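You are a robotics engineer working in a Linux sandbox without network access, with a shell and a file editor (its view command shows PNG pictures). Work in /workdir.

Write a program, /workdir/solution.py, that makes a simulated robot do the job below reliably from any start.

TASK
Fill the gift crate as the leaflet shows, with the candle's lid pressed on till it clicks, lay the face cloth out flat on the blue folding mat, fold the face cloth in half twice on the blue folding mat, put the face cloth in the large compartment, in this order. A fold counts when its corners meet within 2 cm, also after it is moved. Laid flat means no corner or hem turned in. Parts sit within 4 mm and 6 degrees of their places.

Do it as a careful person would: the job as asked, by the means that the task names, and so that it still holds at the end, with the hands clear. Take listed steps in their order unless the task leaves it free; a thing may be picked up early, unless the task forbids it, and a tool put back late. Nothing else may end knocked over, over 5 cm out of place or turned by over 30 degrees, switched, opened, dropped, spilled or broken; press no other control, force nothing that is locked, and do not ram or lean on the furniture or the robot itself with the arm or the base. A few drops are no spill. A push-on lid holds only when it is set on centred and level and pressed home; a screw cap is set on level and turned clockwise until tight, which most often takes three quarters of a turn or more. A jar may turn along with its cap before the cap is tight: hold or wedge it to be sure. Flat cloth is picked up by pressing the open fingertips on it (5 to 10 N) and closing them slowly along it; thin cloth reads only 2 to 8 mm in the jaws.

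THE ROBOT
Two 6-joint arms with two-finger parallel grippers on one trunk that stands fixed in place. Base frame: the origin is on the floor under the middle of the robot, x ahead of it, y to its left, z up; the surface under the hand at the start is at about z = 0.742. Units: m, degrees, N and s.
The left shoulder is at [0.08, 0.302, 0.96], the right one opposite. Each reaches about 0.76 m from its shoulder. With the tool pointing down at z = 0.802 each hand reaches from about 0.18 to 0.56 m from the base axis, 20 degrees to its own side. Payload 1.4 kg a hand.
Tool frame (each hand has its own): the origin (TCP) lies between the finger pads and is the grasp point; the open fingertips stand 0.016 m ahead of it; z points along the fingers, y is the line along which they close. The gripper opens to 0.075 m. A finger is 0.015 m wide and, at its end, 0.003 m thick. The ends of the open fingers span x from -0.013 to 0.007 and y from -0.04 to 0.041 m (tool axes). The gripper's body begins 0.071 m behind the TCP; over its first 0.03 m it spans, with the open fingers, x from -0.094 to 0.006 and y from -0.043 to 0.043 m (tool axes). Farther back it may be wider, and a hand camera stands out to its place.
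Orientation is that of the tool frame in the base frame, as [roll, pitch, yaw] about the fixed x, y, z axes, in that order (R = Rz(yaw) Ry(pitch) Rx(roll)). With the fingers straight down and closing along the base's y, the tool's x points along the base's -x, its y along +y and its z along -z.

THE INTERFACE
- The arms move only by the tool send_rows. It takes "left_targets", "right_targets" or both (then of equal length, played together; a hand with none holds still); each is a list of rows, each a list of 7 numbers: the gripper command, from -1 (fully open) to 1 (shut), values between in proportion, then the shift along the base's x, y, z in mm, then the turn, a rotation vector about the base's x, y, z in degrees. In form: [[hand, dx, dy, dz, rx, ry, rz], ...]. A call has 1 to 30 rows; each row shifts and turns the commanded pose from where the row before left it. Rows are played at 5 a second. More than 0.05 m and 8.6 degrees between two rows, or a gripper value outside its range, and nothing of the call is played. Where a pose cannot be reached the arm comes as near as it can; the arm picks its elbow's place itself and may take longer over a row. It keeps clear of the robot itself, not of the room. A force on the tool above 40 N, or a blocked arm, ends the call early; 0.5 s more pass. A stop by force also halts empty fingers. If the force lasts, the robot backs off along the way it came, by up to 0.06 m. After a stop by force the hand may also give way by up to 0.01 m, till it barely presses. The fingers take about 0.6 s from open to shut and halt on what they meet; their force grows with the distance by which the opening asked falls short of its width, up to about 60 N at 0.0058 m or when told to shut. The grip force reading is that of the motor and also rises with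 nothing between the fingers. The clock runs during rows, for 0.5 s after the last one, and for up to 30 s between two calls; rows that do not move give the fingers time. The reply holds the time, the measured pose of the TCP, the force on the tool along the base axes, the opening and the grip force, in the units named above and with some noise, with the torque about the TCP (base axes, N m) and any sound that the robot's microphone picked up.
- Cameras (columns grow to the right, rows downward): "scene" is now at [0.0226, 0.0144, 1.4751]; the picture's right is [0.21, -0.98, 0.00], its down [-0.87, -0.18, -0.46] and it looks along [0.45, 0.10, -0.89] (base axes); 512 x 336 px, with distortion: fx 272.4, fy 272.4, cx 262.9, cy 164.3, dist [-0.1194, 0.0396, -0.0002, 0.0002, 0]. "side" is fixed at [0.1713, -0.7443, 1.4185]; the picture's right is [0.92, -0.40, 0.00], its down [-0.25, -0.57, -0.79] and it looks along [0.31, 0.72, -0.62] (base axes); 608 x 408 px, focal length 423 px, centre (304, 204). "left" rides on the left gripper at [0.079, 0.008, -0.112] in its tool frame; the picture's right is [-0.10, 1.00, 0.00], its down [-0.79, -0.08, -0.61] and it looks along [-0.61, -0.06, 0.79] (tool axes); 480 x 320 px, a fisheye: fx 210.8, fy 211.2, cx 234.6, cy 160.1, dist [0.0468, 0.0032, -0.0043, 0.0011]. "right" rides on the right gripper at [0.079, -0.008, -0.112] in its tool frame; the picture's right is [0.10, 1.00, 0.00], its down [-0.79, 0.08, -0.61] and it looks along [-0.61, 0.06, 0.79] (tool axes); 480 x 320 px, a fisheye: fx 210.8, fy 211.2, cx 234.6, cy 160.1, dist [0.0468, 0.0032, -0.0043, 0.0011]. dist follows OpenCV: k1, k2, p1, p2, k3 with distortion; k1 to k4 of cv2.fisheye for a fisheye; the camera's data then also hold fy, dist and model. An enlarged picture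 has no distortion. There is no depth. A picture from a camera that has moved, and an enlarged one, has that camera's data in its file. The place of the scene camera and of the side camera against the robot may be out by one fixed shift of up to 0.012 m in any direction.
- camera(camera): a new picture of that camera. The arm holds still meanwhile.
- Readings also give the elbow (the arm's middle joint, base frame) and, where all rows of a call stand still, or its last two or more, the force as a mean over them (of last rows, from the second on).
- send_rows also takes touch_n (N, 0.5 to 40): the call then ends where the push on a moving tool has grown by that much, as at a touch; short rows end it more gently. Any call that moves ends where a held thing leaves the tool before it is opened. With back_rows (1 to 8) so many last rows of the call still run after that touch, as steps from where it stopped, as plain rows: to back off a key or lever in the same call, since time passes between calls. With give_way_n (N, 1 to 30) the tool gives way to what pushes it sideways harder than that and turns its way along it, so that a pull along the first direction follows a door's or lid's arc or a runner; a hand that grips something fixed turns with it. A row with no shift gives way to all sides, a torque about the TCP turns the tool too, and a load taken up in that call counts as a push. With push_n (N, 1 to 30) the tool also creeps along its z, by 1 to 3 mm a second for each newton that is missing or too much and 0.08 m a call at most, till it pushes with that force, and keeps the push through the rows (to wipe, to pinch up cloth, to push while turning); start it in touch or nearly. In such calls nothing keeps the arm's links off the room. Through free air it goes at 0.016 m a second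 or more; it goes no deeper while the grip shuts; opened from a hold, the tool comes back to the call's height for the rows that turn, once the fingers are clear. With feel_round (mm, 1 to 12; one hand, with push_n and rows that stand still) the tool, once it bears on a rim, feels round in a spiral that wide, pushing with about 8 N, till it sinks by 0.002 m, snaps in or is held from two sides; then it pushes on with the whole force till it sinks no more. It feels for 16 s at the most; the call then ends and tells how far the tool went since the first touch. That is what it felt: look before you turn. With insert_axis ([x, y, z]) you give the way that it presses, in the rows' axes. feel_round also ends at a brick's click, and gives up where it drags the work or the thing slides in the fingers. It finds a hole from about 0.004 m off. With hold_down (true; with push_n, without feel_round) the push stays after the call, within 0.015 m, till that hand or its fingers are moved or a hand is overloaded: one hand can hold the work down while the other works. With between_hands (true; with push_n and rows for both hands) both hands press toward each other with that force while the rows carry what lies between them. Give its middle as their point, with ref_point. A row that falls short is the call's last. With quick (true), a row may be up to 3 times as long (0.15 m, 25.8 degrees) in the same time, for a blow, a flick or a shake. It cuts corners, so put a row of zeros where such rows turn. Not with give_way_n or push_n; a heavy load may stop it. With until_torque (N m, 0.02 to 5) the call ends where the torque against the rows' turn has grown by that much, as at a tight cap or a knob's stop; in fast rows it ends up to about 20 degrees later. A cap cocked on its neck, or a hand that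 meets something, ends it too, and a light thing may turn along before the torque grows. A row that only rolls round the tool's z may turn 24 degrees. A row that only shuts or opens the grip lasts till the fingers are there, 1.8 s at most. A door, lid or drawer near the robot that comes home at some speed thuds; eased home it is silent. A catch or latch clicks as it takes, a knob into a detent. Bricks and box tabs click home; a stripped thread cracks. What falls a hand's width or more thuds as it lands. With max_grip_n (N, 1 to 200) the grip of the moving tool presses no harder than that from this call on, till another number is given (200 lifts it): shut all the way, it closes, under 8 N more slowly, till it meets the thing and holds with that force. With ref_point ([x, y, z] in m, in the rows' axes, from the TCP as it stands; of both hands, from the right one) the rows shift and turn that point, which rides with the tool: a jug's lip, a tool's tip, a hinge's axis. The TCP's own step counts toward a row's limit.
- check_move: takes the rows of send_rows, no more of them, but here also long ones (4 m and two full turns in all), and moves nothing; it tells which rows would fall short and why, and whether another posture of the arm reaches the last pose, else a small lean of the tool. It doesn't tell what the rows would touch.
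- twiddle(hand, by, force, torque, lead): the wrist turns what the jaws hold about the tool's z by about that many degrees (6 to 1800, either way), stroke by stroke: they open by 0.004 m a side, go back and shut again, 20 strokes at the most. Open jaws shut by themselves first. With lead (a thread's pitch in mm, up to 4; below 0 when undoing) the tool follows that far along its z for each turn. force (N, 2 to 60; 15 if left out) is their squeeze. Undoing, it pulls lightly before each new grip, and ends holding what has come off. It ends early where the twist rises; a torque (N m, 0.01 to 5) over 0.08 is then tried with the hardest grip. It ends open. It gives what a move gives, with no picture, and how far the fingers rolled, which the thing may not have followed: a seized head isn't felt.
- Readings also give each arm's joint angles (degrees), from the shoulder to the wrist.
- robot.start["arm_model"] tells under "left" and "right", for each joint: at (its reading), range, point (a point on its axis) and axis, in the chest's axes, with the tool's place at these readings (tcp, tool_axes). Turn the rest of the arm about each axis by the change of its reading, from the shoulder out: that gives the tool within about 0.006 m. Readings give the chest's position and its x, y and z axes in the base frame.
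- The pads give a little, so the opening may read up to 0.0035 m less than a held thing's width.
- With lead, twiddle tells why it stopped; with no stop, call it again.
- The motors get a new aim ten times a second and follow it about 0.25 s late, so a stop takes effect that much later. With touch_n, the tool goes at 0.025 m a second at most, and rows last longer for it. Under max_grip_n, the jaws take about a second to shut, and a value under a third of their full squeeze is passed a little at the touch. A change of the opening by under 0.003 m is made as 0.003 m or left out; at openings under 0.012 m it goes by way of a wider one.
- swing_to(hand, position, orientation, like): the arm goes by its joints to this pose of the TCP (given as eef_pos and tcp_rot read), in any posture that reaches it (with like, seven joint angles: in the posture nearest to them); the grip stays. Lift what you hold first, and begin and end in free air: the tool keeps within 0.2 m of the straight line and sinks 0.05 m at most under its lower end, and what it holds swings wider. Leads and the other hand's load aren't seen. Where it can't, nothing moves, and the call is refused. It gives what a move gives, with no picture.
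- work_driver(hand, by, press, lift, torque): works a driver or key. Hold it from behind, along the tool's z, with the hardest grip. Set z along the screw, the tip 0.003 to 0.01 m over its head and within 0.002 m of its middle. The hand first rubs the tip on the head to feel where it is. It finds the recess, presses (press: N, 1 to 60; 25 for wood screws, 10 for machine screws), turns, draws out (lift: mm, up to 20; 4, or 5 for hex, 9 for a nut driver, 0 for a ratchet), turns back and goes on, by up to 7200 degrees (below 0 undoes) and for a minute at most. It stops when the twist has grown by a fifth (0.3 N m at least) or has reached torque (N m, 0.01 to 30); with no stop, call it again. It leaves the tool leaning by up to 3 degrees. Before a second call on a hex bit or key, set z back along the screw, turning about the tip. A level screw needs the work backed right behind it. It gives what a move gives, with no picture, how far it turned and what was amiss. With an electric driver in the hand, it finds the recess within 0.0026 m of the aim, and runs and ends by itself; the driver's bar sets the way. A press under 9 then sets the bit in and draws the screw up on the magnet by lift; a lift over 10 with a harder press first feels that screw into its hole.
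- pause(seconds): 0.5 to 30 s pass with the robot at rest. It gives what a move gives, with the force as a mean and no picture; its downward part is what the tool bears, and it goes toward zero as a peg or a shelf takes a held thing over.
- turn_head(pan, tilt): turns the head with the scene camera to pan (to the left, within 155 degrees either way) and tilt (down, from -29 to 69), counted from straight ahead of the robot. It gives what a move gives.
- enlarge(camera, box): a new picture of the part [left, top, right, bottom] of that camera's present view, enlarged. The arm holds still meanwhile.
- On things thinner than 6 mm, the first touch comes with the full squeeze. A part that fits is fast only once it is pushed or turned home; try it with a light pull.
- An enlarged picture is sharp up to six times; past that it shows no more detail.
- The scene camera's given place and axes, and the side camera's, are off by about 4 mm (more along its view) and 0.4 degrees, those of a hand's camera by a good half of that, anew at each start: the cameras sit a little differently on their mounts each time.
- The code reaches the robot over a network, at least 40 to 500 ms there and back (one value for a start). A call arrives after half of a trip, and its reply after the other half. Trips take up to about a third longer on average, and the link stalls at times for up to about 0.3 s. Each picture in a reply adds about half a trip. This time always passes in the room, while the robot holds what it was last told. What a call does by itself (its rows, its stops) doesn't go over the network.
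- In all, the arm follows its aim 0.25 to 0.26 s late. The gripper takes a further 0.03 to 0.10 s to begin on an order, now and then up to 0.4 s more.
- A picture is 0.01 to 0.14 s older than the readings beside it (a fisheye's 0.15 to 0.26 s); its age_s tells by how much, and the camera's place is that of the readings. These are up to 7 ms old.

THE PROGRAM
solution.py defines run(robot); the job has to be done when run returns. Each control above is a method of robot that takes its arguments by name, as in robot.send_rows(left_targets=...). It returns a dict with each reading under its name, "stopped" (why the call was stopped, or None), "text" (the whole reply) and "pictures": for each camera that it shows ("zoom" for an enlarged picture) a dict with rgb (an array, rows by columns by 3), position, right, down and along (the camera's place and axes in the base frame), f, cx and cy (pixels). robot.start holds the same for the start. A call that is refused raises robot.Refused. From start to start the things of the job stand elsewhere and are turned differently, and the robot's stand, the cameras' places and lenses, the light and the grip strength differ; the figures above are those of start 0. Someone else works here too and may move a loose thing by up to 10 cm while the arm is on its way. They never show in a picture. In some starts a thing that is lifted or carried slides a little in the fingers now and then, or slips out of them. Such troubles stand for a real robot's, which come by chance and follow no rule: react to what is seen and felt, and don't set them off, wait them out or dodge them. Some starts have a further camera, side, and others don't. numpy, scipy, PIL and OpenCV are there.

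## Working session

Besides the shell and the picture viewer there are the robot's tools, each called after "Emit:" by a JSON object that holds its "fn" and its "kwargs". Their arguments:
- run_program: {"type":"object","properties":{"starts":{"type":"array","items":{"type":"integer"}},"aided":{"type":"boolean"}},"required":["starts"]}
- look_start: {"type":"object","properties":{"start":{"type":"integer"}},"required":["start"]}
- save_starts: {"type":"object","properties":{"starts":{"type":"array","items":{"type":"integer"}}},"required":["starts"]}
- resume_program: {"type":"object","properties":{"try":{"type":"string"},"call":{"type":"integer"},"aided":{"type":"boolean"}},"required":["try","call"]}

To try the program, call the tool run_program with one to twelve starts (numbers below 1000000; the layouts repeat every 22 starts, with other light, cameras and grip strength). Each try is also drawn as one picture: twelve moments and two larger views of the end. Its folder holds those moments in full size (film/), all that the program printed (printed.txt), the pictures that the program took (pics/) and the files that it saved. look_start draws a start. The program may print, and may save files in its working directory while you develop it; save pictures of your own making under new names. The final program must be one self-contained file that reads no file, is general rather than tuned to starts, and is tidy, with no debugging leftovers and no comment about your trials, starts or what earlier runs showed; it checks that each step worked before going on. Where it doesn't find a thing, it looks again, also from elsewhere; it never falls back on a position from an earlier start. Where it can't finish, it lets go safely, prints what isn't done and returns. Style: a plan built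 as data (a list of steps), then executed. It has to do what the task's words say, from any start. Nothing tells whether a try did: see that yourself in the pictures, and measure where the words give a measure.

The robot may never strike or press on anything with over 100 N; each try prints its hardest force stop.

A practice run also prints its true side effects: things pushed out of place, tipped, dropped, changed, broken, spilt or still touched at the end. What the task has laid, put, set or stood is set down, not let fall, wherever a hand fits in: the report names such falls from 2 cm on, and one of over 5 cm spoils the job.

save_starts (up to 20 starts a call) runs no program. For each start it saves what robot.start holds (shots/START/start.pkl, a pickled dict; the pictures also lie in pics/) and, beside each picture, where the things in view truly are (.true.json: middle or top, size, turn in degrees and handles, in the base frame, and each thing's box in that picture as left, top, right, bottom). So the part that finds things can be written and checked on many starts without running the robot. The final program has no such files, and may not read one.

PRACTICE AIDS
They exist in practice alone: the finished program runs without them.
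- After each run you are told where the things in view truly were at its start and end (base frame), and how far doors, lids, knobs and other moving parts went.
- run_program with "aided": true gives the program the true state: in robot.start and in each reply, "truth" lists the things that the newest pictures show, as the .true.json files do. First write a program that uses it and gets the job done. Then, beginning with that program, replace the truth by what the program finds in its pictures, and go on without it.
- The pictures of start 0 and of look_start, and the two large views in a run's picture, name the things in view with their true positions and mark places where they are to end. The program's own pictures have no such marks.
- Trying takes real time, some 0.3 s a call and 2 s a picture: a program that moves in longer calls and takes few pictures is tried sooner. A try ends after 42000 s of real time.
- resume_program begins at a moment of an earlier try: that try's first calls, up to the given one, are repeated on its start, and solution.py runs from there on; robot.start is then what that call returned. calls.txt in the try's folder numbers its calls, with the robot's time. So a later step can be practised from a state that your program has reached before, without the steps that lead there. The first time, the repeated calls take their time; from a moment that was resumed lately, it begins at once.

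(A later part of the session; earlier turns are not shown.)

```bash
cd /workdir; sed -n 165,242p src/b_view.py; sed -n 1,32p src/c_parts.py; cat src/d_rig.py
```

```text
def locate_camera(view, mat, shift=0.01, turn=5.0):
    """The camera's pose from its picture of the mat, or None; view.pose is off by about shift and turn."""
    lines, inside, outside = (view.local_rays(thin_out(pixels, count))
                              for pixels, count in zip(mat_features(view), (900, 150, 150)))
    if len(lines) < 250:
        return None
    guess, scale = mat.inv() @ view.pose, np.repeat([shift, np.radians(turn)], 3)

    def landing(twist, rays):
        camera = guess.nudged(twist)
        points = meet_plane(camera, rays, 0.0)
        return points[:, :2], view.focal[0] / norm(points - camera.p)

    def off_grid(twist, rays):
        points, pixels_per_metre = landing(twist, rays)
        off = points - np.clip(np.rint(points / GRID_PITCH), -3, 3) * GRID_PITCH
        return np.where(np.abs(off[:, 0]) < np.abs(off[:, 1]), off[:, 0], off[:, 1]) * pixels_per_metre

    def off_border(twist):
        points, pixels_per_metre = landing(twist, np.r_[inside, outside])
        beyond = (np.abs(points) - MAT_HALF).max(1) * pixels_per_metre
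        return np.r_[np.maximum(beyond[:len(inside)], 0), np.minimum(beyond[len(inside):], 0)]

    def off_both(twist):
        return np.r_[off_grid(twist, lines[:250]), off_border(twist)]

    best, least = None, np.inf
    for freedom in (0.1, 0.01, 0.5):
        twist = solve(off_border, scale * freedom, spread=6.0)
        twist = solve(off_both, scale * 0.2, twist, spread=3.0)
        twist = solve(lambda x: off_grid(x, lines), scale * 3, twist, spread=0.4)
        misfit = np.minimum(np.abs(off_both(twist)), 2).mean()
        if np.median(np.abs(off_grid(twist, lines))) < 0.25 and misfit < least - 0.01:
            best, least = twist, misfit
        if least < 0.25:
            break
    return None if best is None or np.abs(best / scale).max() > 3.5 else mat @ guess.nudged(best)


def rough_mat(view):
    """Where the mat lies by the outline of its blue, or None."""
    pixels = pixels_of(view.mask("mat"))
    points = view.on_plane(pixels, MAT_Z)
    near = np.zeros(view.rgb.shape[:2], bool)
    near[tuple(pixels[(points[:, 0] < 0.85) & (np.abs(points[:, 1]) < 0.7)].T[::-1].astype(int))] = True
    region = largest_blob(grow(shrink(grow(near, 5), 17), 13))
    if region.sum() < 1500:
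        return None
    centre, size, yaw = cv2.minAreaRect(view.on_plane(pixels_of(region), MAT_Z)[:, :2].astype(np.float32))
    return level(at_height(centre, MAT_Z), wrap(yaw, 90)) if 0.29 < min(size) and max(size) < 0.38 else None


# ---------------------------------------------------------------- the table from above

CELL = 0.002
CHART = np.stack(np.meshgrid(np.arange(0.1, 1.0, CELL), np.arange(-0.7, 0.7, CELL), 0, indexing="ij"), -1)[:, :, 0]


def chart_of(view, mask, z):
    """The mask as it lies on the level z, seen from above."""
    return view.lookup(mask, view.project(CHART + z * UP))


def leaflet_foot(view, mat):
    """The middle of the lower edge of the leaflet that stands behind the mat, with x pointing away; or None."""
    offset = CHART - mat.p
    behind = (offset[..., 0] > MAT_HALF[0]) & (offset[..., 0] < 0.44) & (np.abs(offset[..., 1]) < 0.4)
    paper = chart_of(view, view.mask("white") & ~view.mask("table"), TABLE_Z) & behind
    paper = largest_blob(shrink(paper, 3))
    if paper.sum() < 2000:
        return None
    columns = np.flatnonzero(paper.any(0))
    front, yaws = CHART[paper.argmax(0)[columns], columns], np.arange(-20, 21)
    depths = np.array([front @ direction(yaw) for yaw in yaws])
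    in_line = np.abs(depths[:, None] - depths[..., None]) < 0.003
    best, middle = np.unravel_index(in_line.sum(-1).argmax(), depths.shape)
    edge = front[np.abs(depths[best] - depths[best, middle]) < 0.008]
    return level(at_height((edge[0] + edge[-1]) / 2, TABLE_Z), yaws[best])


# ---------------------------------------------------------------- the parts

@dataclass
class Solid:
    """A box or an upright cylinder in its part's frame."""
    centre: np.ndarray
    half: np.ndarray
    round: bool

    def distance(self, points):
        off = np.abs(points - self.centre)
        off = np.stack([norm(off[..., :2]), off[..., 2]], -1) - self.half[1:] if self.round else off - self.half
        return norm(np.maximum(off, 0)) + np.minimum(off.max(-1), 0)

    def blocks(self, points, ends):
        """Whether the lines from the points to their ends pass through it."""
        start, step, half = points - self.centre, ends - points + 1e-12, self.half - 0.0004
        enter, leave = np.sort([(-half - start) / step, (half - start) / step], 0)
        if self.round:
            speed = norm(step[:, :2])
            nearest = -dot(start[:, :2], step[:, :2]) / speed ** 2
            miss = norm(start[:, :2] + nearest[:, None] * step[:, :2])
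            within = np.sqrt(np.maximum(half[0] ** 2 - miss ** 2, 0)) / speed
            enter[:, 0], leave[:, 0] = nearest - within, nearest + within
        return np.maximum(enter.max(1), 0) < np.minimum(leave.min(1), 1)

    def rim(self, end, spacing, ease=0.0):
        """Points round its top (end = 1) or bottom (end = -1), each with the edge's direction."""
        if self.round:
            angle = np.linspace(0, 2 * np.pi, int(2 * np.pi * self.half[0] / spacing) + 4, endpoint=False)


# ---------------------------------------------------------------- the robot

FULL_OPENING = 0.075

# how far friction keeps each motor behind its command, and how far the play in its gears keeps the link behind that
FRICTION_LAG = np.radians([0.07, 0.3, 0.22, 0.62, 0.45, 0.55])
GEAR_PLAY = np.radians([0.14, 0.11, 0.06, 0.05, 0.10, 0.09])


def read_pose(reply, hand):
    roll, pitch, yaw = reply[hand + "_tcp_rot"]
    return Pose(reply[hand + "_eef_pos"], about(UP, yaw) @ about(EY, pitch) @ about(EX, roll))


class Arm:
    """One arm: its readings, its standing command, its load, and the map from readings to true poses.

    The map has zero errors of the joints, sag of the pitch joints under the hand's weight,
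    a shift of the arm's base, and the seat of the hand camera.
    """

    PRIOR = np.r_[np.radians([0.7, 0.7, 0.7, 4, 1.5, 4]), 0.01, 0.01, 0.04,
                  [0.015] * 3, [0.004] * 3, np.radians([0.3] * 3)]
    USUAL = np.r_[np.zeros(8), 0.055, np.zeros(9)]

    def __init__(self, hand, start):
        self.hand = hand
        self.chain = Chain(start["arm_model"][hand], np.array(start["chest position"]))
        self.update(start)
        self.sense = np.zeros(6, int)
        self.friction = FRICTION_LAG.copy()
        self.restart(self.reading, adrift=False)
        self.width = FULL_OPENING
        self.load = self.held = None
        self.lens = View(start["pictures"][hand])
        self.nominal_mount = self.reading.inv() @ self.lens.reported
        self.errors = self.USUAL.copy()
        self.sightings = []

    def update(self, reply):
        self.reading = read_pose(reply, self.hand)
        self.opening = reply[self.hand + "_opening"]
        self.force = np.array(reply.get(self.hand + "_mean force", reply[self.hand + "_wrist_force"]))

    def restart(self, command, adrift):
        """Takes the robot's standing command to be this pose; adrift, that is only roughly so."""
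        self.command, self.adrift = command, adrift
        self.wanted = self.chain.inverse(command)[0] - self.sense * GEAR_PLAY

    def _bend(self, q, errors):
        pose, points, axes = self.chain.frames(q)
        levers = np.cross(axes[1:4], pose((-0.04, 0, -0.13)) - points[1:4]) @ -UP
        return errors[:6] + np.r_[0, errors[6:9] * (levers - (0.35, 0.25, 0.07)), 0, 0]

    def _true(self, q, errors):
        return self.chain.forward(q + self._bend(q, errors)).shifted(errors[9:12])

    def pose_at(self, q):
        """The true pose of the tool at these joint angles."""
        return self._true(q, self.errors)

    def joints_for(self, pose):
        """Joint angles that bring the tool truly to the pose, or near it, and the margin left in degrees."""
        q, margin = self.chain.inverse(pose.shifted(-self.errors[9:12]), self.errors[:6])
        return self.chain.clip(q + self.errors[:6] - self._bend(q, self.errors)), margin

    def margin(self, poses):
        return self.chain.inverse(poses.shifted(-self.errors[9:12]), self.errors[:6])[1]

    def swing(self, a, b):
        """The most that a joint turns between two true poses, in degrees."""
        return np.degrees(np.abs(self.joints_for(a)[0] - self.joints_for(b)[0]).max())

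    @property
    def joints(self):
        return self.chain.inverse(self.reading)[0] - self.sense * GEAR_PLAY

    @property
    def lag(self):
        return self.chain.inverse(self.command)[0] - self.chain.inverse(self.reading)[0]

    @property
    def pose(self):
        return self.pose_at(self.joints)

    @property
    def aim(self):
        return self.pose_at(self.wanted)

    @property
    def camera(self):
        return self.pose @ self.nominal_mount.nudged(self.errors[12:])

    def learn(self, camera):
        """Refits the map with the camera's true pose at the present readings."""
        self.sightings.append((self.joints, camera))
        noise = np.repeat([0.0004, np.radians(0.09)], 3)

        def misfit(errors):
            back = self.nominal_mount.nudged(errors[12:]).inv()
            return np.concatenate([self._true(q, errors).twist_to(seen @ back) / noise for q, seen in self.sightings])

        self.errors = solve(misfit, self.PRIOR, self.errors, spread=6.0, rounds=3, usual=self.USUAL)

    def commands_for(self, poses):
        """Commands that take the tool through the true poses: each joint's leads it by its friction and play."""
        commands, reached = [], self.joints
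        for pose in poses:
            self.wanted = self.joints_for(pose)[0]
            step = self.wanted - reached
            moving = (step * self.sense > 0) | (np.abs(step) > 0.2 * (FRICTION_LAG + GEAR_PLAY))
            self.sense = np.where(moving, np.sign(step), self.sense).astype(int)
            reached = np.where(moving, self.wanted, reached)
            commands.append(self.chain.forward(self.chain.clip(self.wanted + self.sense * (self.friction + GEAR_PLAY))))
        return commands


class Rig:
    """Moves the arms to true poses and takes pictures with known camera poses."""

    def __init__(self, robot):
        self.robot = robot
        self.arms = {hand: Arm(hand, robot.start) for hand in HANDS}
        self.head = View(robot.start["pictures"]["scene"])
        self.head_seat = Pose()
        self.reply = robot.start
        self.snapped = False
        self.gains = dict.fromkeys(("scene",) + HANDS, 1.0)

    def call(self, control, **arguments):
        try:
            reply = getattr(self.robot, control)(**arguments)
        except self.robot.Refused as refusal:
            raise Failed(f"the robot refused {control}: {refusal}") from None
        if "left_eef_pos" in reply:
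            self.reply = reply
            self.snapped |= "snap" in reply["text"] or "click" in reply["text"]
            for arm in self.arms.values():
                arm.update(reply)
        return reply

    def turn_head(self, pan, tilt):
        self.call("turn_head", pan=float(pan), tilt=float(tilt))
        self.head = self.look("scene")
        return self.head

    def balance(self, camera, view, table_points):
        gains = view.white_balance(table_points)
        view.tint(gains)
        self.gains[camera] = self.gains[camera] * gains

    def place_camera(self, camera, view):
        view.pose = view.reported @ self.head_seat if camera == "scene" else self.arms[camera].camera
        return view

    def look(self, camera, at=None, margin=0.0):
        """A picture of the camera's whole view, or an enlarged one of the points `at` with a margin."""
        arm = self.arms.get(camera)
        if at is None:
            picture = self.call("camera", camera=camera)["pictures"][camera]
        else:
            lens, at = self.place_camera(camera, arm.lens if arm else self.head), np.atleast_2d(at)
            pixels, pad = lens.project(at), (margin * lens.focal[0] / norm(at - lens.pose.p))[:, None]
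            low = np.clip((pixels - pad).min(0), 0, lens.size - 30)
            high = np.clip((pixels + pad).max(0), low + 30, lens.size)
            picture = self.call("enlarge", camera=camera, box=[int(x) for x in (*low, *high)])["pictures"]["zoom"]
        view = View(picture, self.gains[camera])
        if arm:
            arm.reading = view.reported @ arm.nominal_mount.inv()
        return self.place_camera(camera, view)

    def play(self, commands, rest=0, widths=None, **options):
        """Sends each hand through a list of motor poses, its jaws going evenly to `widths`, then rests some rows.

        Returns why it stopped early, if it did.
        """
        rows = {}
        for hand, poses in commands.items():
            arm = self.arms[hand]
            ramp = np.linspace(arm.width, (widths or {}).get(hand, arm.width), len(poses) + 1)[1:]
            arm.width = (widths or {}).get(hand, arm.width)
            grips = np.clip(1 - 2 * np.r_[ramp, [arm.width] * rest] / FULL_OPENING, -1, 1)
            steps = [np.r_[(b.p - a.p) * 1000, np.degrees(rotvec(b.R @ a.R.T))]
                     for a, b in zip([arm.command] + poses, poses)] + [np.zeros(6)] * rest
            rows[hand + "_targets"] = np.c_[grips, steps]
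        pieces = 1 + np.max([(norm(r[:, 1:4]) / 49, norm(r[:, 4:]) / 8.5) for r in rows.values()], (0, 1)).astype(int)
        rows = {key: np.repeat(np.c_[r[:, 0], r[:, 1:] / pieces[:, None]], pieces, 0).tolist() for key, r in rows.items()}
        for first in range(0, pieces.sum(), 30):
            reply = self.call("send_rows", **{key: r[first:first + 30] for key, r in rows.items()}, **options)
            stopped = reply["stopped"] or ("out of reach" if "out of reach" in reply["text"] else None)
            if stopped or "push_n" in options:
                for hand in commands:
                    self.arms[hand].restart(self.arms[hand].reading, adrift=True)
                return stopped
        for hand, poses in commands.items():
            if poses:
                self.arms[hand].command = poses[-1]
        return None

    def move(self, paths, speed=0.23, ease=0, rows=1, **options):
        """Moves the hands together through their lists of true poses; returns why it stopped early, if it did.

        The end is drawn out over `ease` more rows, since joints that stop at speed swing past their aim and stick.
        """
        paths = {hand: [self.arms[hand].aim] + (path if isinstance(path, list) else [path])
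                 for hand, path in paths.items()}
        poses = {hand: path[:1] for hand, path in paths.items()}
        for leg in range(1, max(len(path) for path in paths.values())):
            ends = {hand: (path[min(leg - 1, len(path) - 1)], path[min(leg, len(path) - 1)])
                    for hand, path in paths.items()}
            count = int(np.ceil(max(max(norm(b.p - a.p) / (0.2 * speed), a.angle_to(b) / min(8, 50 * speed),
                                        self.arms[hand].swing(a, b) / (80 * speed), rows) for hand, (a, b) in ends.items())))
            for hand, (a, b) in ends.items():
                poses[hand] += [a.toward(b, i / count) for i in range(1, count + 1)]
        for way in poses.values() if ease else ():
            end = way[-1]
            for i in range(max(1, len(way) - 3), len(way)):
                way[i] = way[i - 1].toward(way[i], 0.7)
            way += [end.toward(way[-1], (i / ease) ** 2.5) for i in reversed(range(ease))]
        return self.play({hand: self.arms[hand].commands_for(way[1:]) for hand, way in poses.items()}, **options)

    def come_to_rest(self, arm):
        """In free air, waits for the joints to catch up. Where they stop tells of their friction and of the command's drift."""
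        if (np.abs(arm.lag) > FRICTION_LAG + 0.025).any():
            self.call("pause", seconds=0.7)
        surplus = np.clip(arm.lag - arm.sense * arm.friction, -0.02, 0.02)
        arm.friction += 0.12 * arm.sense * np.clip(surplus, -0.003, 0.003)
        q = arm.chain.inverse(arm.command)[0]
        arm.command = arm.chain.forward(q - 0.3 * surplus) @ arm.chain.forward(q).inv() @ arm.command

    def guide(self, arm, path, speed=0.1, **options):
        """Moves one hand, which must not be stopped on its way."""
        stopped = self.move({arm.hand: path}, speed, **options)
        if stopped:
            raise Failed(f"the {arm.hand} hand was stopped: {stopped}")

    def take_bearings(self, arm):
        """In free air, fixes a standing command that a stop or a push has left unknown."""
        if arm.adrift:
            hand, before = arm.hand, self.reply
            self.call("swing_to", hand=hand, position=before[hand + "_eef_pos"], orientation=before[hand + "_tcp_rot"],
                      like=before[hand + "_joint angles"])
            arm.restart(read_pose(before, hand), adrift=False)

    def grip(self, widths, rows=1, **options):
        return self.play({hand: [] for hand in widths}, rows, widths, **options)
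```

```bash
cd /workdir; cat src/e_plan.py src/f_bench.py
```

```text
# ---------------------------------------------------------------- planning

TIP = np.array([0.003, 0.0, 0.0145])

# sections of a finger in the tool's axes, in millimetres: z, front x, back x, thickness
FINGER = ((14.5, 6, -3, 2.5), (9, 7, -8.5, 4), (4, 7, -13, 5), (-3, 7, -20, 6), (-11, 7, -27, 8),
          (-20, 9, -36, 11), (-30, 11, -46, 17), (-40, 14, -60, 24), (-55, 18, -88, 31))


def hand_balls(hand):
    """Balls that cover the shut hand: their centres, their radii, and how they move as the jaws open."""
    balls = [(x, side * thick / 2, z, thick / 2, side / 2) for z, front, back, thick in FINGER
             for x in np.linspace(back + thick / 2.5, front - thick / 2.5, 5) for side in (-1, 1)]
    balls += [(-44 + 40 * np.cos(angle), 38 * np.sin(angle), -81, 10, 0) for angle in np.arange(14) * np.pi / 7]
    balls += [(-44, 0, z, 34, 0) for z in (-105, -145, -185)] + [(x, 0, -126, 9, 0) for x in (10, 35, 60)]
    balls += [(84, y - 8 * SIDE[hand], -124, 15, 0) for y in (-7, 7)]
    balls = np.array(balls, float)
    centres = balls[:, :3] / 1000
    return centres, balls[:, 3] / 1000 + 0.025 * np.maximum(norm(centres) - 0.03, 0), balls[:, 4:] * EY


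HAND_BALLS = {hand: hand_balls(hand) for hand in HANDS}


def gaps_to(things, points, radii):
    """How far each ball is from the nearest of the things, up to 0.03."""
    radii = np.broadcast_to(radii, points.shape[:-1])
    gaps = np.full(radii.shape, 0.03)
    for thing in things:
        near = (np.abs(thing.pose.local(points) - thing.middle) - thing.half).max(-1) < radii + 0.03
        gaps[near] = np.minimum(gaps[near], thing.distance(points[near]) - radii[near])
    return gaps


def hand_clearance(hand, poses, widths, things):
    """For each tool pose, the least gap of the fingers to the things, and of the rest of the hand also to the table."""
    centres, radii, opens = HAND_BALLS[hand]
    points = poses(centres + np.reshape(widths, (-1, 1, 1)) * opens)
    gaps, ends = gaps_to(things, points, radii), centres[:, 2] > -0.025
    return gaps[:, ends].min(1), np.minimum(gaps, points[..., 2] - radii - MAT_Z)[:, ~ends].min(1)


def awkwardness(arm, poses, widths, things, rise):
    """A cost for each tool pose: infinite where the arm can't hold it and rise from it, or the hand has no room."""
    margin = np.minimum(arm.margin(poses), arm.margin(poses.raised(rise)))
    costs, fine = np.full(len(margin), np.inf), margin > 0.3
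    if fine.any():
        poses = poses[fine]
        fingers, body = hand_clearance(arm.hand, poses, np.broadcast_to(widths, fine.shape)[fine], things)
        twist = np.abs(arm.chain.inverse(poses)[0] - arm.chain.limits.mean(1))[:, 4:].sum(1)
        costs[fine] = np.where((fingers > -0.001) & (body > -0.002), 0, np.inf) + 0.25 * twist ** 2 + (
            np.exp(-margin[fine, None] / (4, 16)).sum(1) * 2 + 4 * np.exp(-fingers / 0.002) + 6 * np.exp(-body / 0.006))
    return costs


def fingertips_at(point, heading, tilt, roll=0.0):
    """The tool's pose with the fingertips at the point, set forward so that the pads bear right above it."""
    axes = attitude(heading, tilt, roll)
    return Pose(point + 0.00019 * (tilt - 21) * direction(heading) - axes @ TIP, axes)


@dataclass
class Hold:
    """The tool's pose and tilt in a part's frame, the width between the jaws, and how much wider they may open."""
    tool: Pose
    tilt: float
    width: float
    spare: float
    cost: float


def hold_at(point, heading, tilt, width, spare, cost):
    """A hold from lengths in millimetres."""
    return Hold(fingertips_at(np.array(point) / 1000, heading, tilt), tilt, width / 1000, spare / 1000,
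                cost + ((tilt - 15) / 40) ** 2)


# where round parts may be taken: height of the fingertips, width there, and a cost for a poor grip
GRIPS = {"shower gel": ((70.5, 18.6, 0.6), (46, 28, 0), (36, 28, 0.3)),
         "lotion": ((70.5, 18.6, 0.6), (46, 28, 0), (36, 28, 0.3)),
         "lip balm": ((58, 18, 0.6), (50, 18, 0), (36, 18, 0.3)),
         "bath salts": ((53, 34, 0.8), (47, 34, 0), (34, 34, 0.3)),
         "candle": ((38, 35.2, 3), (28, 38, 0.6), (24, 38, 0)),
         "lid": ((6.5, 39.2, 1.5), (4, 39.2, 0))}

# where shut fingertips hook into a part to slide it over the table, and how far it may be slid
HOOKS = {"crate": ([(-0.106, 0, 0.030)], 0.040),
         "insert": ([(x / 1000, 0, 0.020) for x, radius in HOLES.values() if radius > 12], 0.12)}


def holds_of(part):
    """The ways to hold the part, and the turns that leave it looking the same."""
    tilts = range(-10, 71, 5)
    if part.round:
        tilts = range(-175, 181, 5) if part.pose.lean > 45 else tilts
        holds = [hold_at((0, 0, z), 0, tilt, width, 16, cost) for z, width, cost in GRIPS[part.name] for tilt in tilts]
        if part.name == "lid":
            holds += [hold_at((x, 0, z), 0, tilt, 39.2, 16, z - 4 - x / 3) for x in (0, -4, -8, -11) for z in (6.5, 9) for tilt in range(54, 59)]
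        return holds, range(0, 360, 10)
    if part.name == "divider":
        return [hold_at((x, 0, 34), 0, tilt, 6, 22, ((x + 35) / 15) ** 2)
                for x in range(-50, 41, 15) for tilt in range(-40, 51, 10)], (0, 180)
    webs, tilts = ((-56.4, 12, 1.5), (-8, 32, 0), (46.4, 11, 1)), np.r_[0:30:5, 30:56:2.5]
    return ([hold_at((x, 0, 16), heading, tilt, width, 14, cost)
             for x, width, cost in webs for heading in (-90, 90) for tilt in tilts[tilts <= 45]]
            + [hold_at((x, 0, 12), heading, tilt, 52, 18, (x / 70) ** 2)
               for x in range(-75, 76, 25) for heading in (0, 180) for tilt in tilts]), (0,)


@dataclass
class Carry:
    """One carry of a part: the arm, its hold, the tool's pose in the part's frame, and where the part goes."""
    arm: Arm
    hold: Hold
    grip: Pose
    place: Pose
    final: bool


class Planner:
    """Rates the ways to take and place one part among the other things."""

    def __init__(self, part, arms, things):
        self.part, self.arms, self.things = part, arms, things
        holds, turns = holds_of(part)
        centres, radii, _ = HAND_BALLS["right"]
        self.holds = [hold for hold in holds if (part.distance(part.pose(hold.tool(centres))) > radii)[centres[:, 2] < -0.07].all()]
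        self.grips = (stack([level((0, 0, 0), turn) for turn in turns] * len(self.holds))
                      @ stack([hold.tool for hold in self.holds for _ in turns]))
        self.tilts = np.array([hold.tilt for hold in self.holds])
        self.widths, self.spares, self.costs = np.repeat(
            [(hold.width, hold.spare, hold.cost / 2) for hold in self.holds], len(turns), 0).T

    def rate(self, hand, pose, entries=None):
        """For each hold, the least cost and the grip that has it, with the part at the pose.

        A pose in a seat comes with the two poses from which the part enters it, with one or the other end first.
        """
        even = np.abs((pose @ self.grips).R[:, 2, 1]) < 0.12
        arm, grips, widths, costs = self.arms[hand], self.grips[even], self.widths[even], np.where(even, self.costs, np.inf)
        if entries is None:
            costs[even] += awkwardness(arm, pose @ grips, widths + self.spares[even], self.things, 0.02)
        else:
            costs[even] += (awkwardness(arm, pose @ grips, widths + 0.004, self.things, 0)
                            + awkwardness(arm, entries[np.int_(grips.R[:, 0, 0] <= 0)] @ grips, widths, self.things, 0.012))
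        costs = costs.reshape(len(self.holds), -1)
        return costs.min(1), self.grips[np.arange(len(costs)) * costs.shape[1] + costs.argmin(1)]

    def cost_to_take(self, pose):
        return min(self.rate(hand, pose)[0].min() for hand in HANDS)

    def carry(self, goal, entries, tilts, stages):
        """The first carry on the cheapest way to the goal, or None.

        The part may be retaken at the stages; its last hold should be tilted within the given span.
        """
        poses = [self.part.pose] + stages
        rated = [{hand: self.rate(hand, pose) for hand in HANDS} for pose in poses]
        seat = self.rate("right", goal, entries)
        seat[0][:] += 2 * np.abs(self.tilts - np.clip(self.tilts, *tilts))
        best = [(np.inf, None)] * len(poses)
        for i in list(range(len(poses))) * 2 + [0]:
            ends = [(hand, poses[j], rated[j][hand], best[j][0] + 2)
                    for j in range(1, len(poses)) for hand in HANDS if j != i]
            for hand, pose, (costs, grips), onward in [("right", goal, seat, 0.0)] + ends:
                totals = rated[i][hand][0] + costs + onward
                k = totals.argmin()
                if totals[k] < best[i][0]:
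                    grip = rated[i][hand][1][k]
                    place = pose @ grips[k] @ grip.inv()
                    best[i] = totals[k], Carry(self.arms[hand], self.holds[k], grip, place, pose is goal)
        return best[0][1]


def trail(part, hook, shift):
    """The poses that the part slides through when its hook is drawn by the shift. Wedged in a hole, it turns little."""
    pose, inertia = part.pose, (part.half[0] ** 2 + part.half[1] ** 2) * (1.5 if part.holes else 0.25)
    for _ in range(12):
        lever = at_height(pose(hook) - pose.p, 0)
        turn = np.cross(lever, shift / 12) / (inertia + lever @ lever)
        pose = Pose(pose.p + shift / 12 + lever - rotation(turn) @ lever, rotation(turn) @ pose.R)
        yield pose


def plan_slide(part, arms, things, cost_at, gain):
    """The arm, first tool pose, shift and end of a slide that lowers cost_at by at least the gain, or None."""
    hooks, farthest = HOOKS.get(part.name, ([], 0))
    arm = min(arms.values(), key=lambda arm: norm(part.pose.p - arm.chain.base))
    room = min(0.006, gaps_to(things, part.pose(part.hull), 0).min() - 0.001)
    best, least = None, cost_at(part.pose) - gain
    for hook in hooks if least > 2 else []:
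        out = bearing(part.pose(hook) - arm.chain.base)
        tools = stack([fingertips_at(part.pose(hook), out, tilt, roll)
                       for tilt in np.arange(0, 76, 2.5) for roll in (-110, -90, -45, 0, 45, 90, 110)])
        first = awkwardness(arm, tools, 0, things, 0.03)
        tools, first = tools[first < np.inf], first[first < np.inf]
        for way in map(direction, range(90, 271, 18) if len(first) else []):
            for step, pose in enumerate(trail(part, hook, farthest * way), 1):
                if gaps_to(things, pose(part.hull), 0).min() < room:
                    break
                if step % 3 == 0:
                    shift = way * farthest * step / 12
                    costs = first + sum(awkwardness(arm, tools.shifted(shift * s), 0, things, 0) for s in (0.5, 1))
                    total = costs.min() / 6 + step / 12 + cost_at(pose)
                    if total < least:
                        best, least = (arm, tools[costs.argmin()], shift, pose), total
    return best


@dataclass
class Station:
    """A point of a stroke with cloth.

    It gives the place of the fingertips (the lower one's height), the bearing from the inner to the outer finger,
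    how far the tips lean that way, by how many degrees these two may give, and the width of the jaws.
    """
    point: np.ndarray
    facing: float
    lean: float = 0.0
    give: tuple = (30, 30)
    width: float = 0.004


def plan_stroke(arm, stations, things):
    """The cost and the tool's poses of the way that keeps closest to the stations; the cost is infinite if there is none."""
    def turns(axis, angles):
        return np.array([about(axis, angle) for angle in angles])

    def follow(heading):
        total, poses, before = 0.0, [], None
        for station in stations:
            spans = [np.linspace(-give, give, 7 if give else 1) for give in station.give] + [np.arange(-20, 60, 7.5)]
            axes = (turns(UP, station.facing + spans[0])[:, None, None] @ turns(-EY, station.lean + spans[1])[:, None]
                    @ np.array([attitude(heading, tilt) for tilt in spans[2]])).reshape(-1, 3, 3)
            choices = np.stack(np.meshgrid(*spans, indexing="ij"), -1).reshape(-1, 3)
            tools = Pose(station.point - axes @ TIP + np.abs(axes[:, 2, 1:2]) * station.width / 2 * UP, axes)
            costs = awkwardness(arm, tools, station.width, things, -0.006) + norm((choices - (0, 0, 20)) / (25, 25, 35)) ** 2
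            costs += 0 if before is None else norm((choices - before) / 25) ** 2
            best = costs.argmin()
            total, before = total + costs[best], choices[best]
            poses.append(tools[best])
            if total == np.inf:
                break
        return total / len(stations), poses

    return min(map(follow, (-90, 90)), key=lambda way: way[0])


def plan_way(arm, target, things):
    """Tool poses, a row apart, of the lowest way to the target that keeps the hand and its load clear."""
    def between(a, b, stride):
        q_a, q_b = arm.joints_for(a)[0], arm.joints_for(b)[0]
        middle = arm.pose_at((q_a + q_b) / 2)
        length = max(max(norm(end.p - middle.p), end.angle_to(middle) / 175) for end in (a, b))
        return [arm.pose_at(q) for q in np.linspace(q_a, q_b, int(2 * length / stride + 1.95))]

    start, width = arm.aim, max(arm.opening, 0.06 * (arm.load is None))
    for lift in np.arange(0, 0.2, 0.015):
        a, b = (end.at_height(max(end.p[2], min(start.p[2], target.p[2]) + lift)) for end in (start, target))
        poses = stack(between(a, b, 0.015))
        gap = np.min(hand_clearance(arm.hand, poses, width, things))
        if arm.load:
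            points = poses(arm.held(arm.load.hull))
            gap = min(gap, gaps_to(things, points, 0.004).min(), points[..., 2].min() - MAT_Z)
        if gap > 0.014 and poses.p[:, 2].min() > MAT_Z + 0.025:
            break
    return [pose for ends in ((start, a), (a, b), (b, target)) for pose in between(*ends, 0.04)[1:]]


# ---------------------------------------------------------------- the workplace

PARKED = {hand: Pose((0.26, 0.50 * SIDE[hand], 0.95), attitude(0, 10)) for hand in HANDS}
HEAD_TILT = 54
SURE, LIKELY = 0.68, 0.5

# hand poses for calibration: offset from the mat's middle (y toward the hand's side), inward heading, tilt
CALIBRATION = (((-0.02, 0.16, 0.14), 40, 10), ((0.06, 0.16, 0.12), 0, 25), ((0.11, 0.16, 0.12), 35, 35),
               ((0.0, 0.15, 0.12), 95, 15), ((-0.07, 0.15, 0.12), 40, 25))


class Bench:
    """Knows what stands where on the table, and takes the hands about among it."""

    def __init__(self, robot):
        self.rig = Rig(robot)
        self.arms = self.rig.arms
        self.parts = make_parts()
        self.fixtures = {"trunk": Part("trunk", "", [box((0, 160), 420, (700, 970))], pose=Pose()),
                         "holder": Part("holder", "", [box(45, 25, (0, 17))]),
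                         "leaflet": Part("leaflet", "white", [box(3, 210, (0, 300))]),
                         "heap": Part("heap", "cloth", [cylinder(90, (0, 35)), cylinder(60, (0, 55))])}
        self.mat = None

    def things(self, *but):
        return [thing for thing in (*self.parts.values(), *self.fixtures.values())
                if thing.pose is not None and thing not in but]

    def find_mat(self):
        """Finds the mat and fixes the head camera's seat by its grid. Returns points of bare table."""
        rig = self.rig
        rig.move(PARKED)
        table = CHART[100:350:10, 80:620:10].reshape(-1, 3) + TABLE_Z * UP
        for pan in (0, 15, -15):
            whole = rig.turn_head(pan, HEAD_TILT)
            rig.balance("scene", whole, table)
            rough = rough_mat(whole)
            if rough is None:
                continue
            view = rig.look("scene", rough([(x, y, 0) for x in (-0.18, 0.18) for y in (-0.19, 0.19)]))
            camera = locate_camera(view, rough, 0.015, 1.5)
            if camera is not None:
                seen = view.reported @ camera.inv() @ rough
                self.mat = level(view.on_plane(view.project(seen.p), MAT_Z), seen.yaw)
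                rig.head_seat = view.reported.inv() @ self.mat @ rough.inv() @ camera
                self.note_fixtures(rig.place_camera("scene", whole))
                return table[whole.lookup(shrink(whole.mask("table"), 5), whole.project(table))]
        raise Failed("the folding mat is not to be seen")

    def note_fixtures(self, view):
        foot = leaflet_foot(view, self.mat)
        self.fixtures["leaflet"].pose = foot and foot @ Pose(R=about(EY, 15))
        cloth = CHART[largest_blob(shrink(chart_of(view, view.mask("cloth"), TABLE_Z + 0.02), 5))]
        self.fixtures["heap"].pose = level(at_height(cloth.mean(0), TABLE_Z)) if len(cloth) else None

    def calibrate(self):
        """Ties the head camera and both arms to the mat's grid."""
        table = self.find_mat()
        for index, (offset, heading, tilt) in enumerate(CALIBRATION * 2):
            poses = {}
            for hand, arm in self.arms.items():
                pose = Pose(self.mat(np.multiply(offset, (1, SIDE[hand], 1 + index // 5 * 0.3))),
                            attitude(-heading * SIDE[hand], tilt))
                nearer = stack([pose.shifted(-0.01 * step * EX) for step in range(20)])
                poses[hand] = nearer[np.argmax(arm.margin(nearer) > 5)]
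            self.rig.move(poses, ease=4)
            for hand, arm in self.arms.items():
                view = self.rig.look(hand)
                if index == 0:
                    self.rig.balance(hand, view, table)
                camera = locate_camera(view, self.mat)
                if camera is not None:
                    arm.learn(camera)
            if index >= 4 and all(len(arm.sightings) >= 4 for arm in self.arms.values()):
                return
        raise Failed("the hand cameras can't make out the mat's grid")

    def travel(self, targets, widths=None, ease=0):
        """Takes the hands over everything to their targets; a hand with no target is parked."""
        paths = {}
        for hand, arm in self.arms.items():
            target = targets.get(hand, PARKED[hand])
            if hand in targets or norm(target.p - arm.aim.p) > 0.01:
                paths[hand] = plan_way(arm, target, self.things(arm.load))
        stopped = paths and self.rig.move(paths, ease=ease, widths=widths)
        if stopped:
            raise Failed(f"a hand was stopped on its way: {stopped}")

    def hover(self, arm, pose, width=None):
        """Takes the hand to the pose and lets it come to rest there."""
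        self.travel({arm.hand: pose}, {arm.hand: arm.width if width is None else width}, ease=4)
        self.rig.come_to_rest(arm)

    def settle(self, part, pose):
        """Notes the part's pose; what is seated in it goes along."""
        for other in self.parts.values():
            if other.seated_in is part:
                self.settle(other, pose @ part.pose.inv() @ other.pose)
        part.pose = pose

    def close_look(self, part, poses, leeway=None):
        """The best sighting of the part near one of the poses in an enlarged picture from the head."""
        view = self.rig.look("scene", poses[0](part.hull), 0.035)
        leeway = doubt(5, 1, 0, 4 * part.shows_yaw(poses[0])) if leeway is None else leeway
        return best_of(track(view, part, pose, leeway, self.things()) for pose in poses)

    def accept(self, part, sighting, least=LIKELY):
        """Notes where the part is if the sighting is good enough; returns whether it is."""
        good = sighting is not None and sighting.quality > least
        if good:
            self.settle(part, sighting.pose)
        return good

    def tiles(self):
        return [self.rig.look("scene", self.mat([(0.12, y + 0.2, 0), (0.12, y - 0.2, 0), (0.36, y, 0.03), (-0.15, y, 0)]))
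                for y in (0.38, 0, -0.38)]

    def outlooks(self):
        """Sets of pictures of the table: from the head, from the head turned to each side, and from the hands."""
        self.travel({})
        yield self.tiles()
        for hand, side in SIDE.items():
            self.travel({hand: Pose((0.36, 0.05 * side, 0.95), attitude(0, 20))})
            self.rig.turn_head(35 * side, HEAD_TILT)
            views = [self.rig.look("scene", (x, 0.58 * side, TABLE_Z), 0.16) for x in (0.35, 0.65)]
            self.rig.turn_head(0, HEAD_TILT)
            yield views
        for heading in (-25, 25):
            self.travel({hand: Pose((0.5, 0.3 * side, 0.93), attitude(heading * side, 10)) for hand, side in SIDE.items()})
            views = [self.rig.look(hand) for hand in HANDS]
            self.travel({})
            yield views

    def find(self, part, *guesses):
        """Looks for the part where it was, then at the guesses and all over the table, any way up."""
        self.travel({})
        best = part.pose and self.close_look(part, [part.pose])
        if self.accept(part, best, SURE):
            return
        best = best_of([best] + [self.close_look(part, [pose]) for pose in guesses])
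        for views in self.outlooks():
            rough = filter(None, (spot(view, part, self.things(), upright=part.name == "crate") for view in views))
            best = best_of([best] + [self.close_look(part, half_turns(part, s.pose, False)) for s in rough if s.quality > 0.4])
            if self.accept(part, best, 0.6):
                return
        if not self.accept(part, best):
            raise Failed(f"the {part.name} is not to be seen")

    def survey(self):
        """Brings the poses of the crate and the loose parts up to date, as far as they show from the head."""
        self.travel({})
        views = self.tiles()
        for part in self.parts.values():
            if part.seated_in:
                continue
            best = best_of(spot(view, part, self.things(), upright=True) for view in views)
            if not self.accept(part, best, SURE) and part.pose is None:
                self.find(part)
            if part.name == "divider":
                self.fixtures["holder"].pose = part.pose.at_height(TABLE_Z)
```

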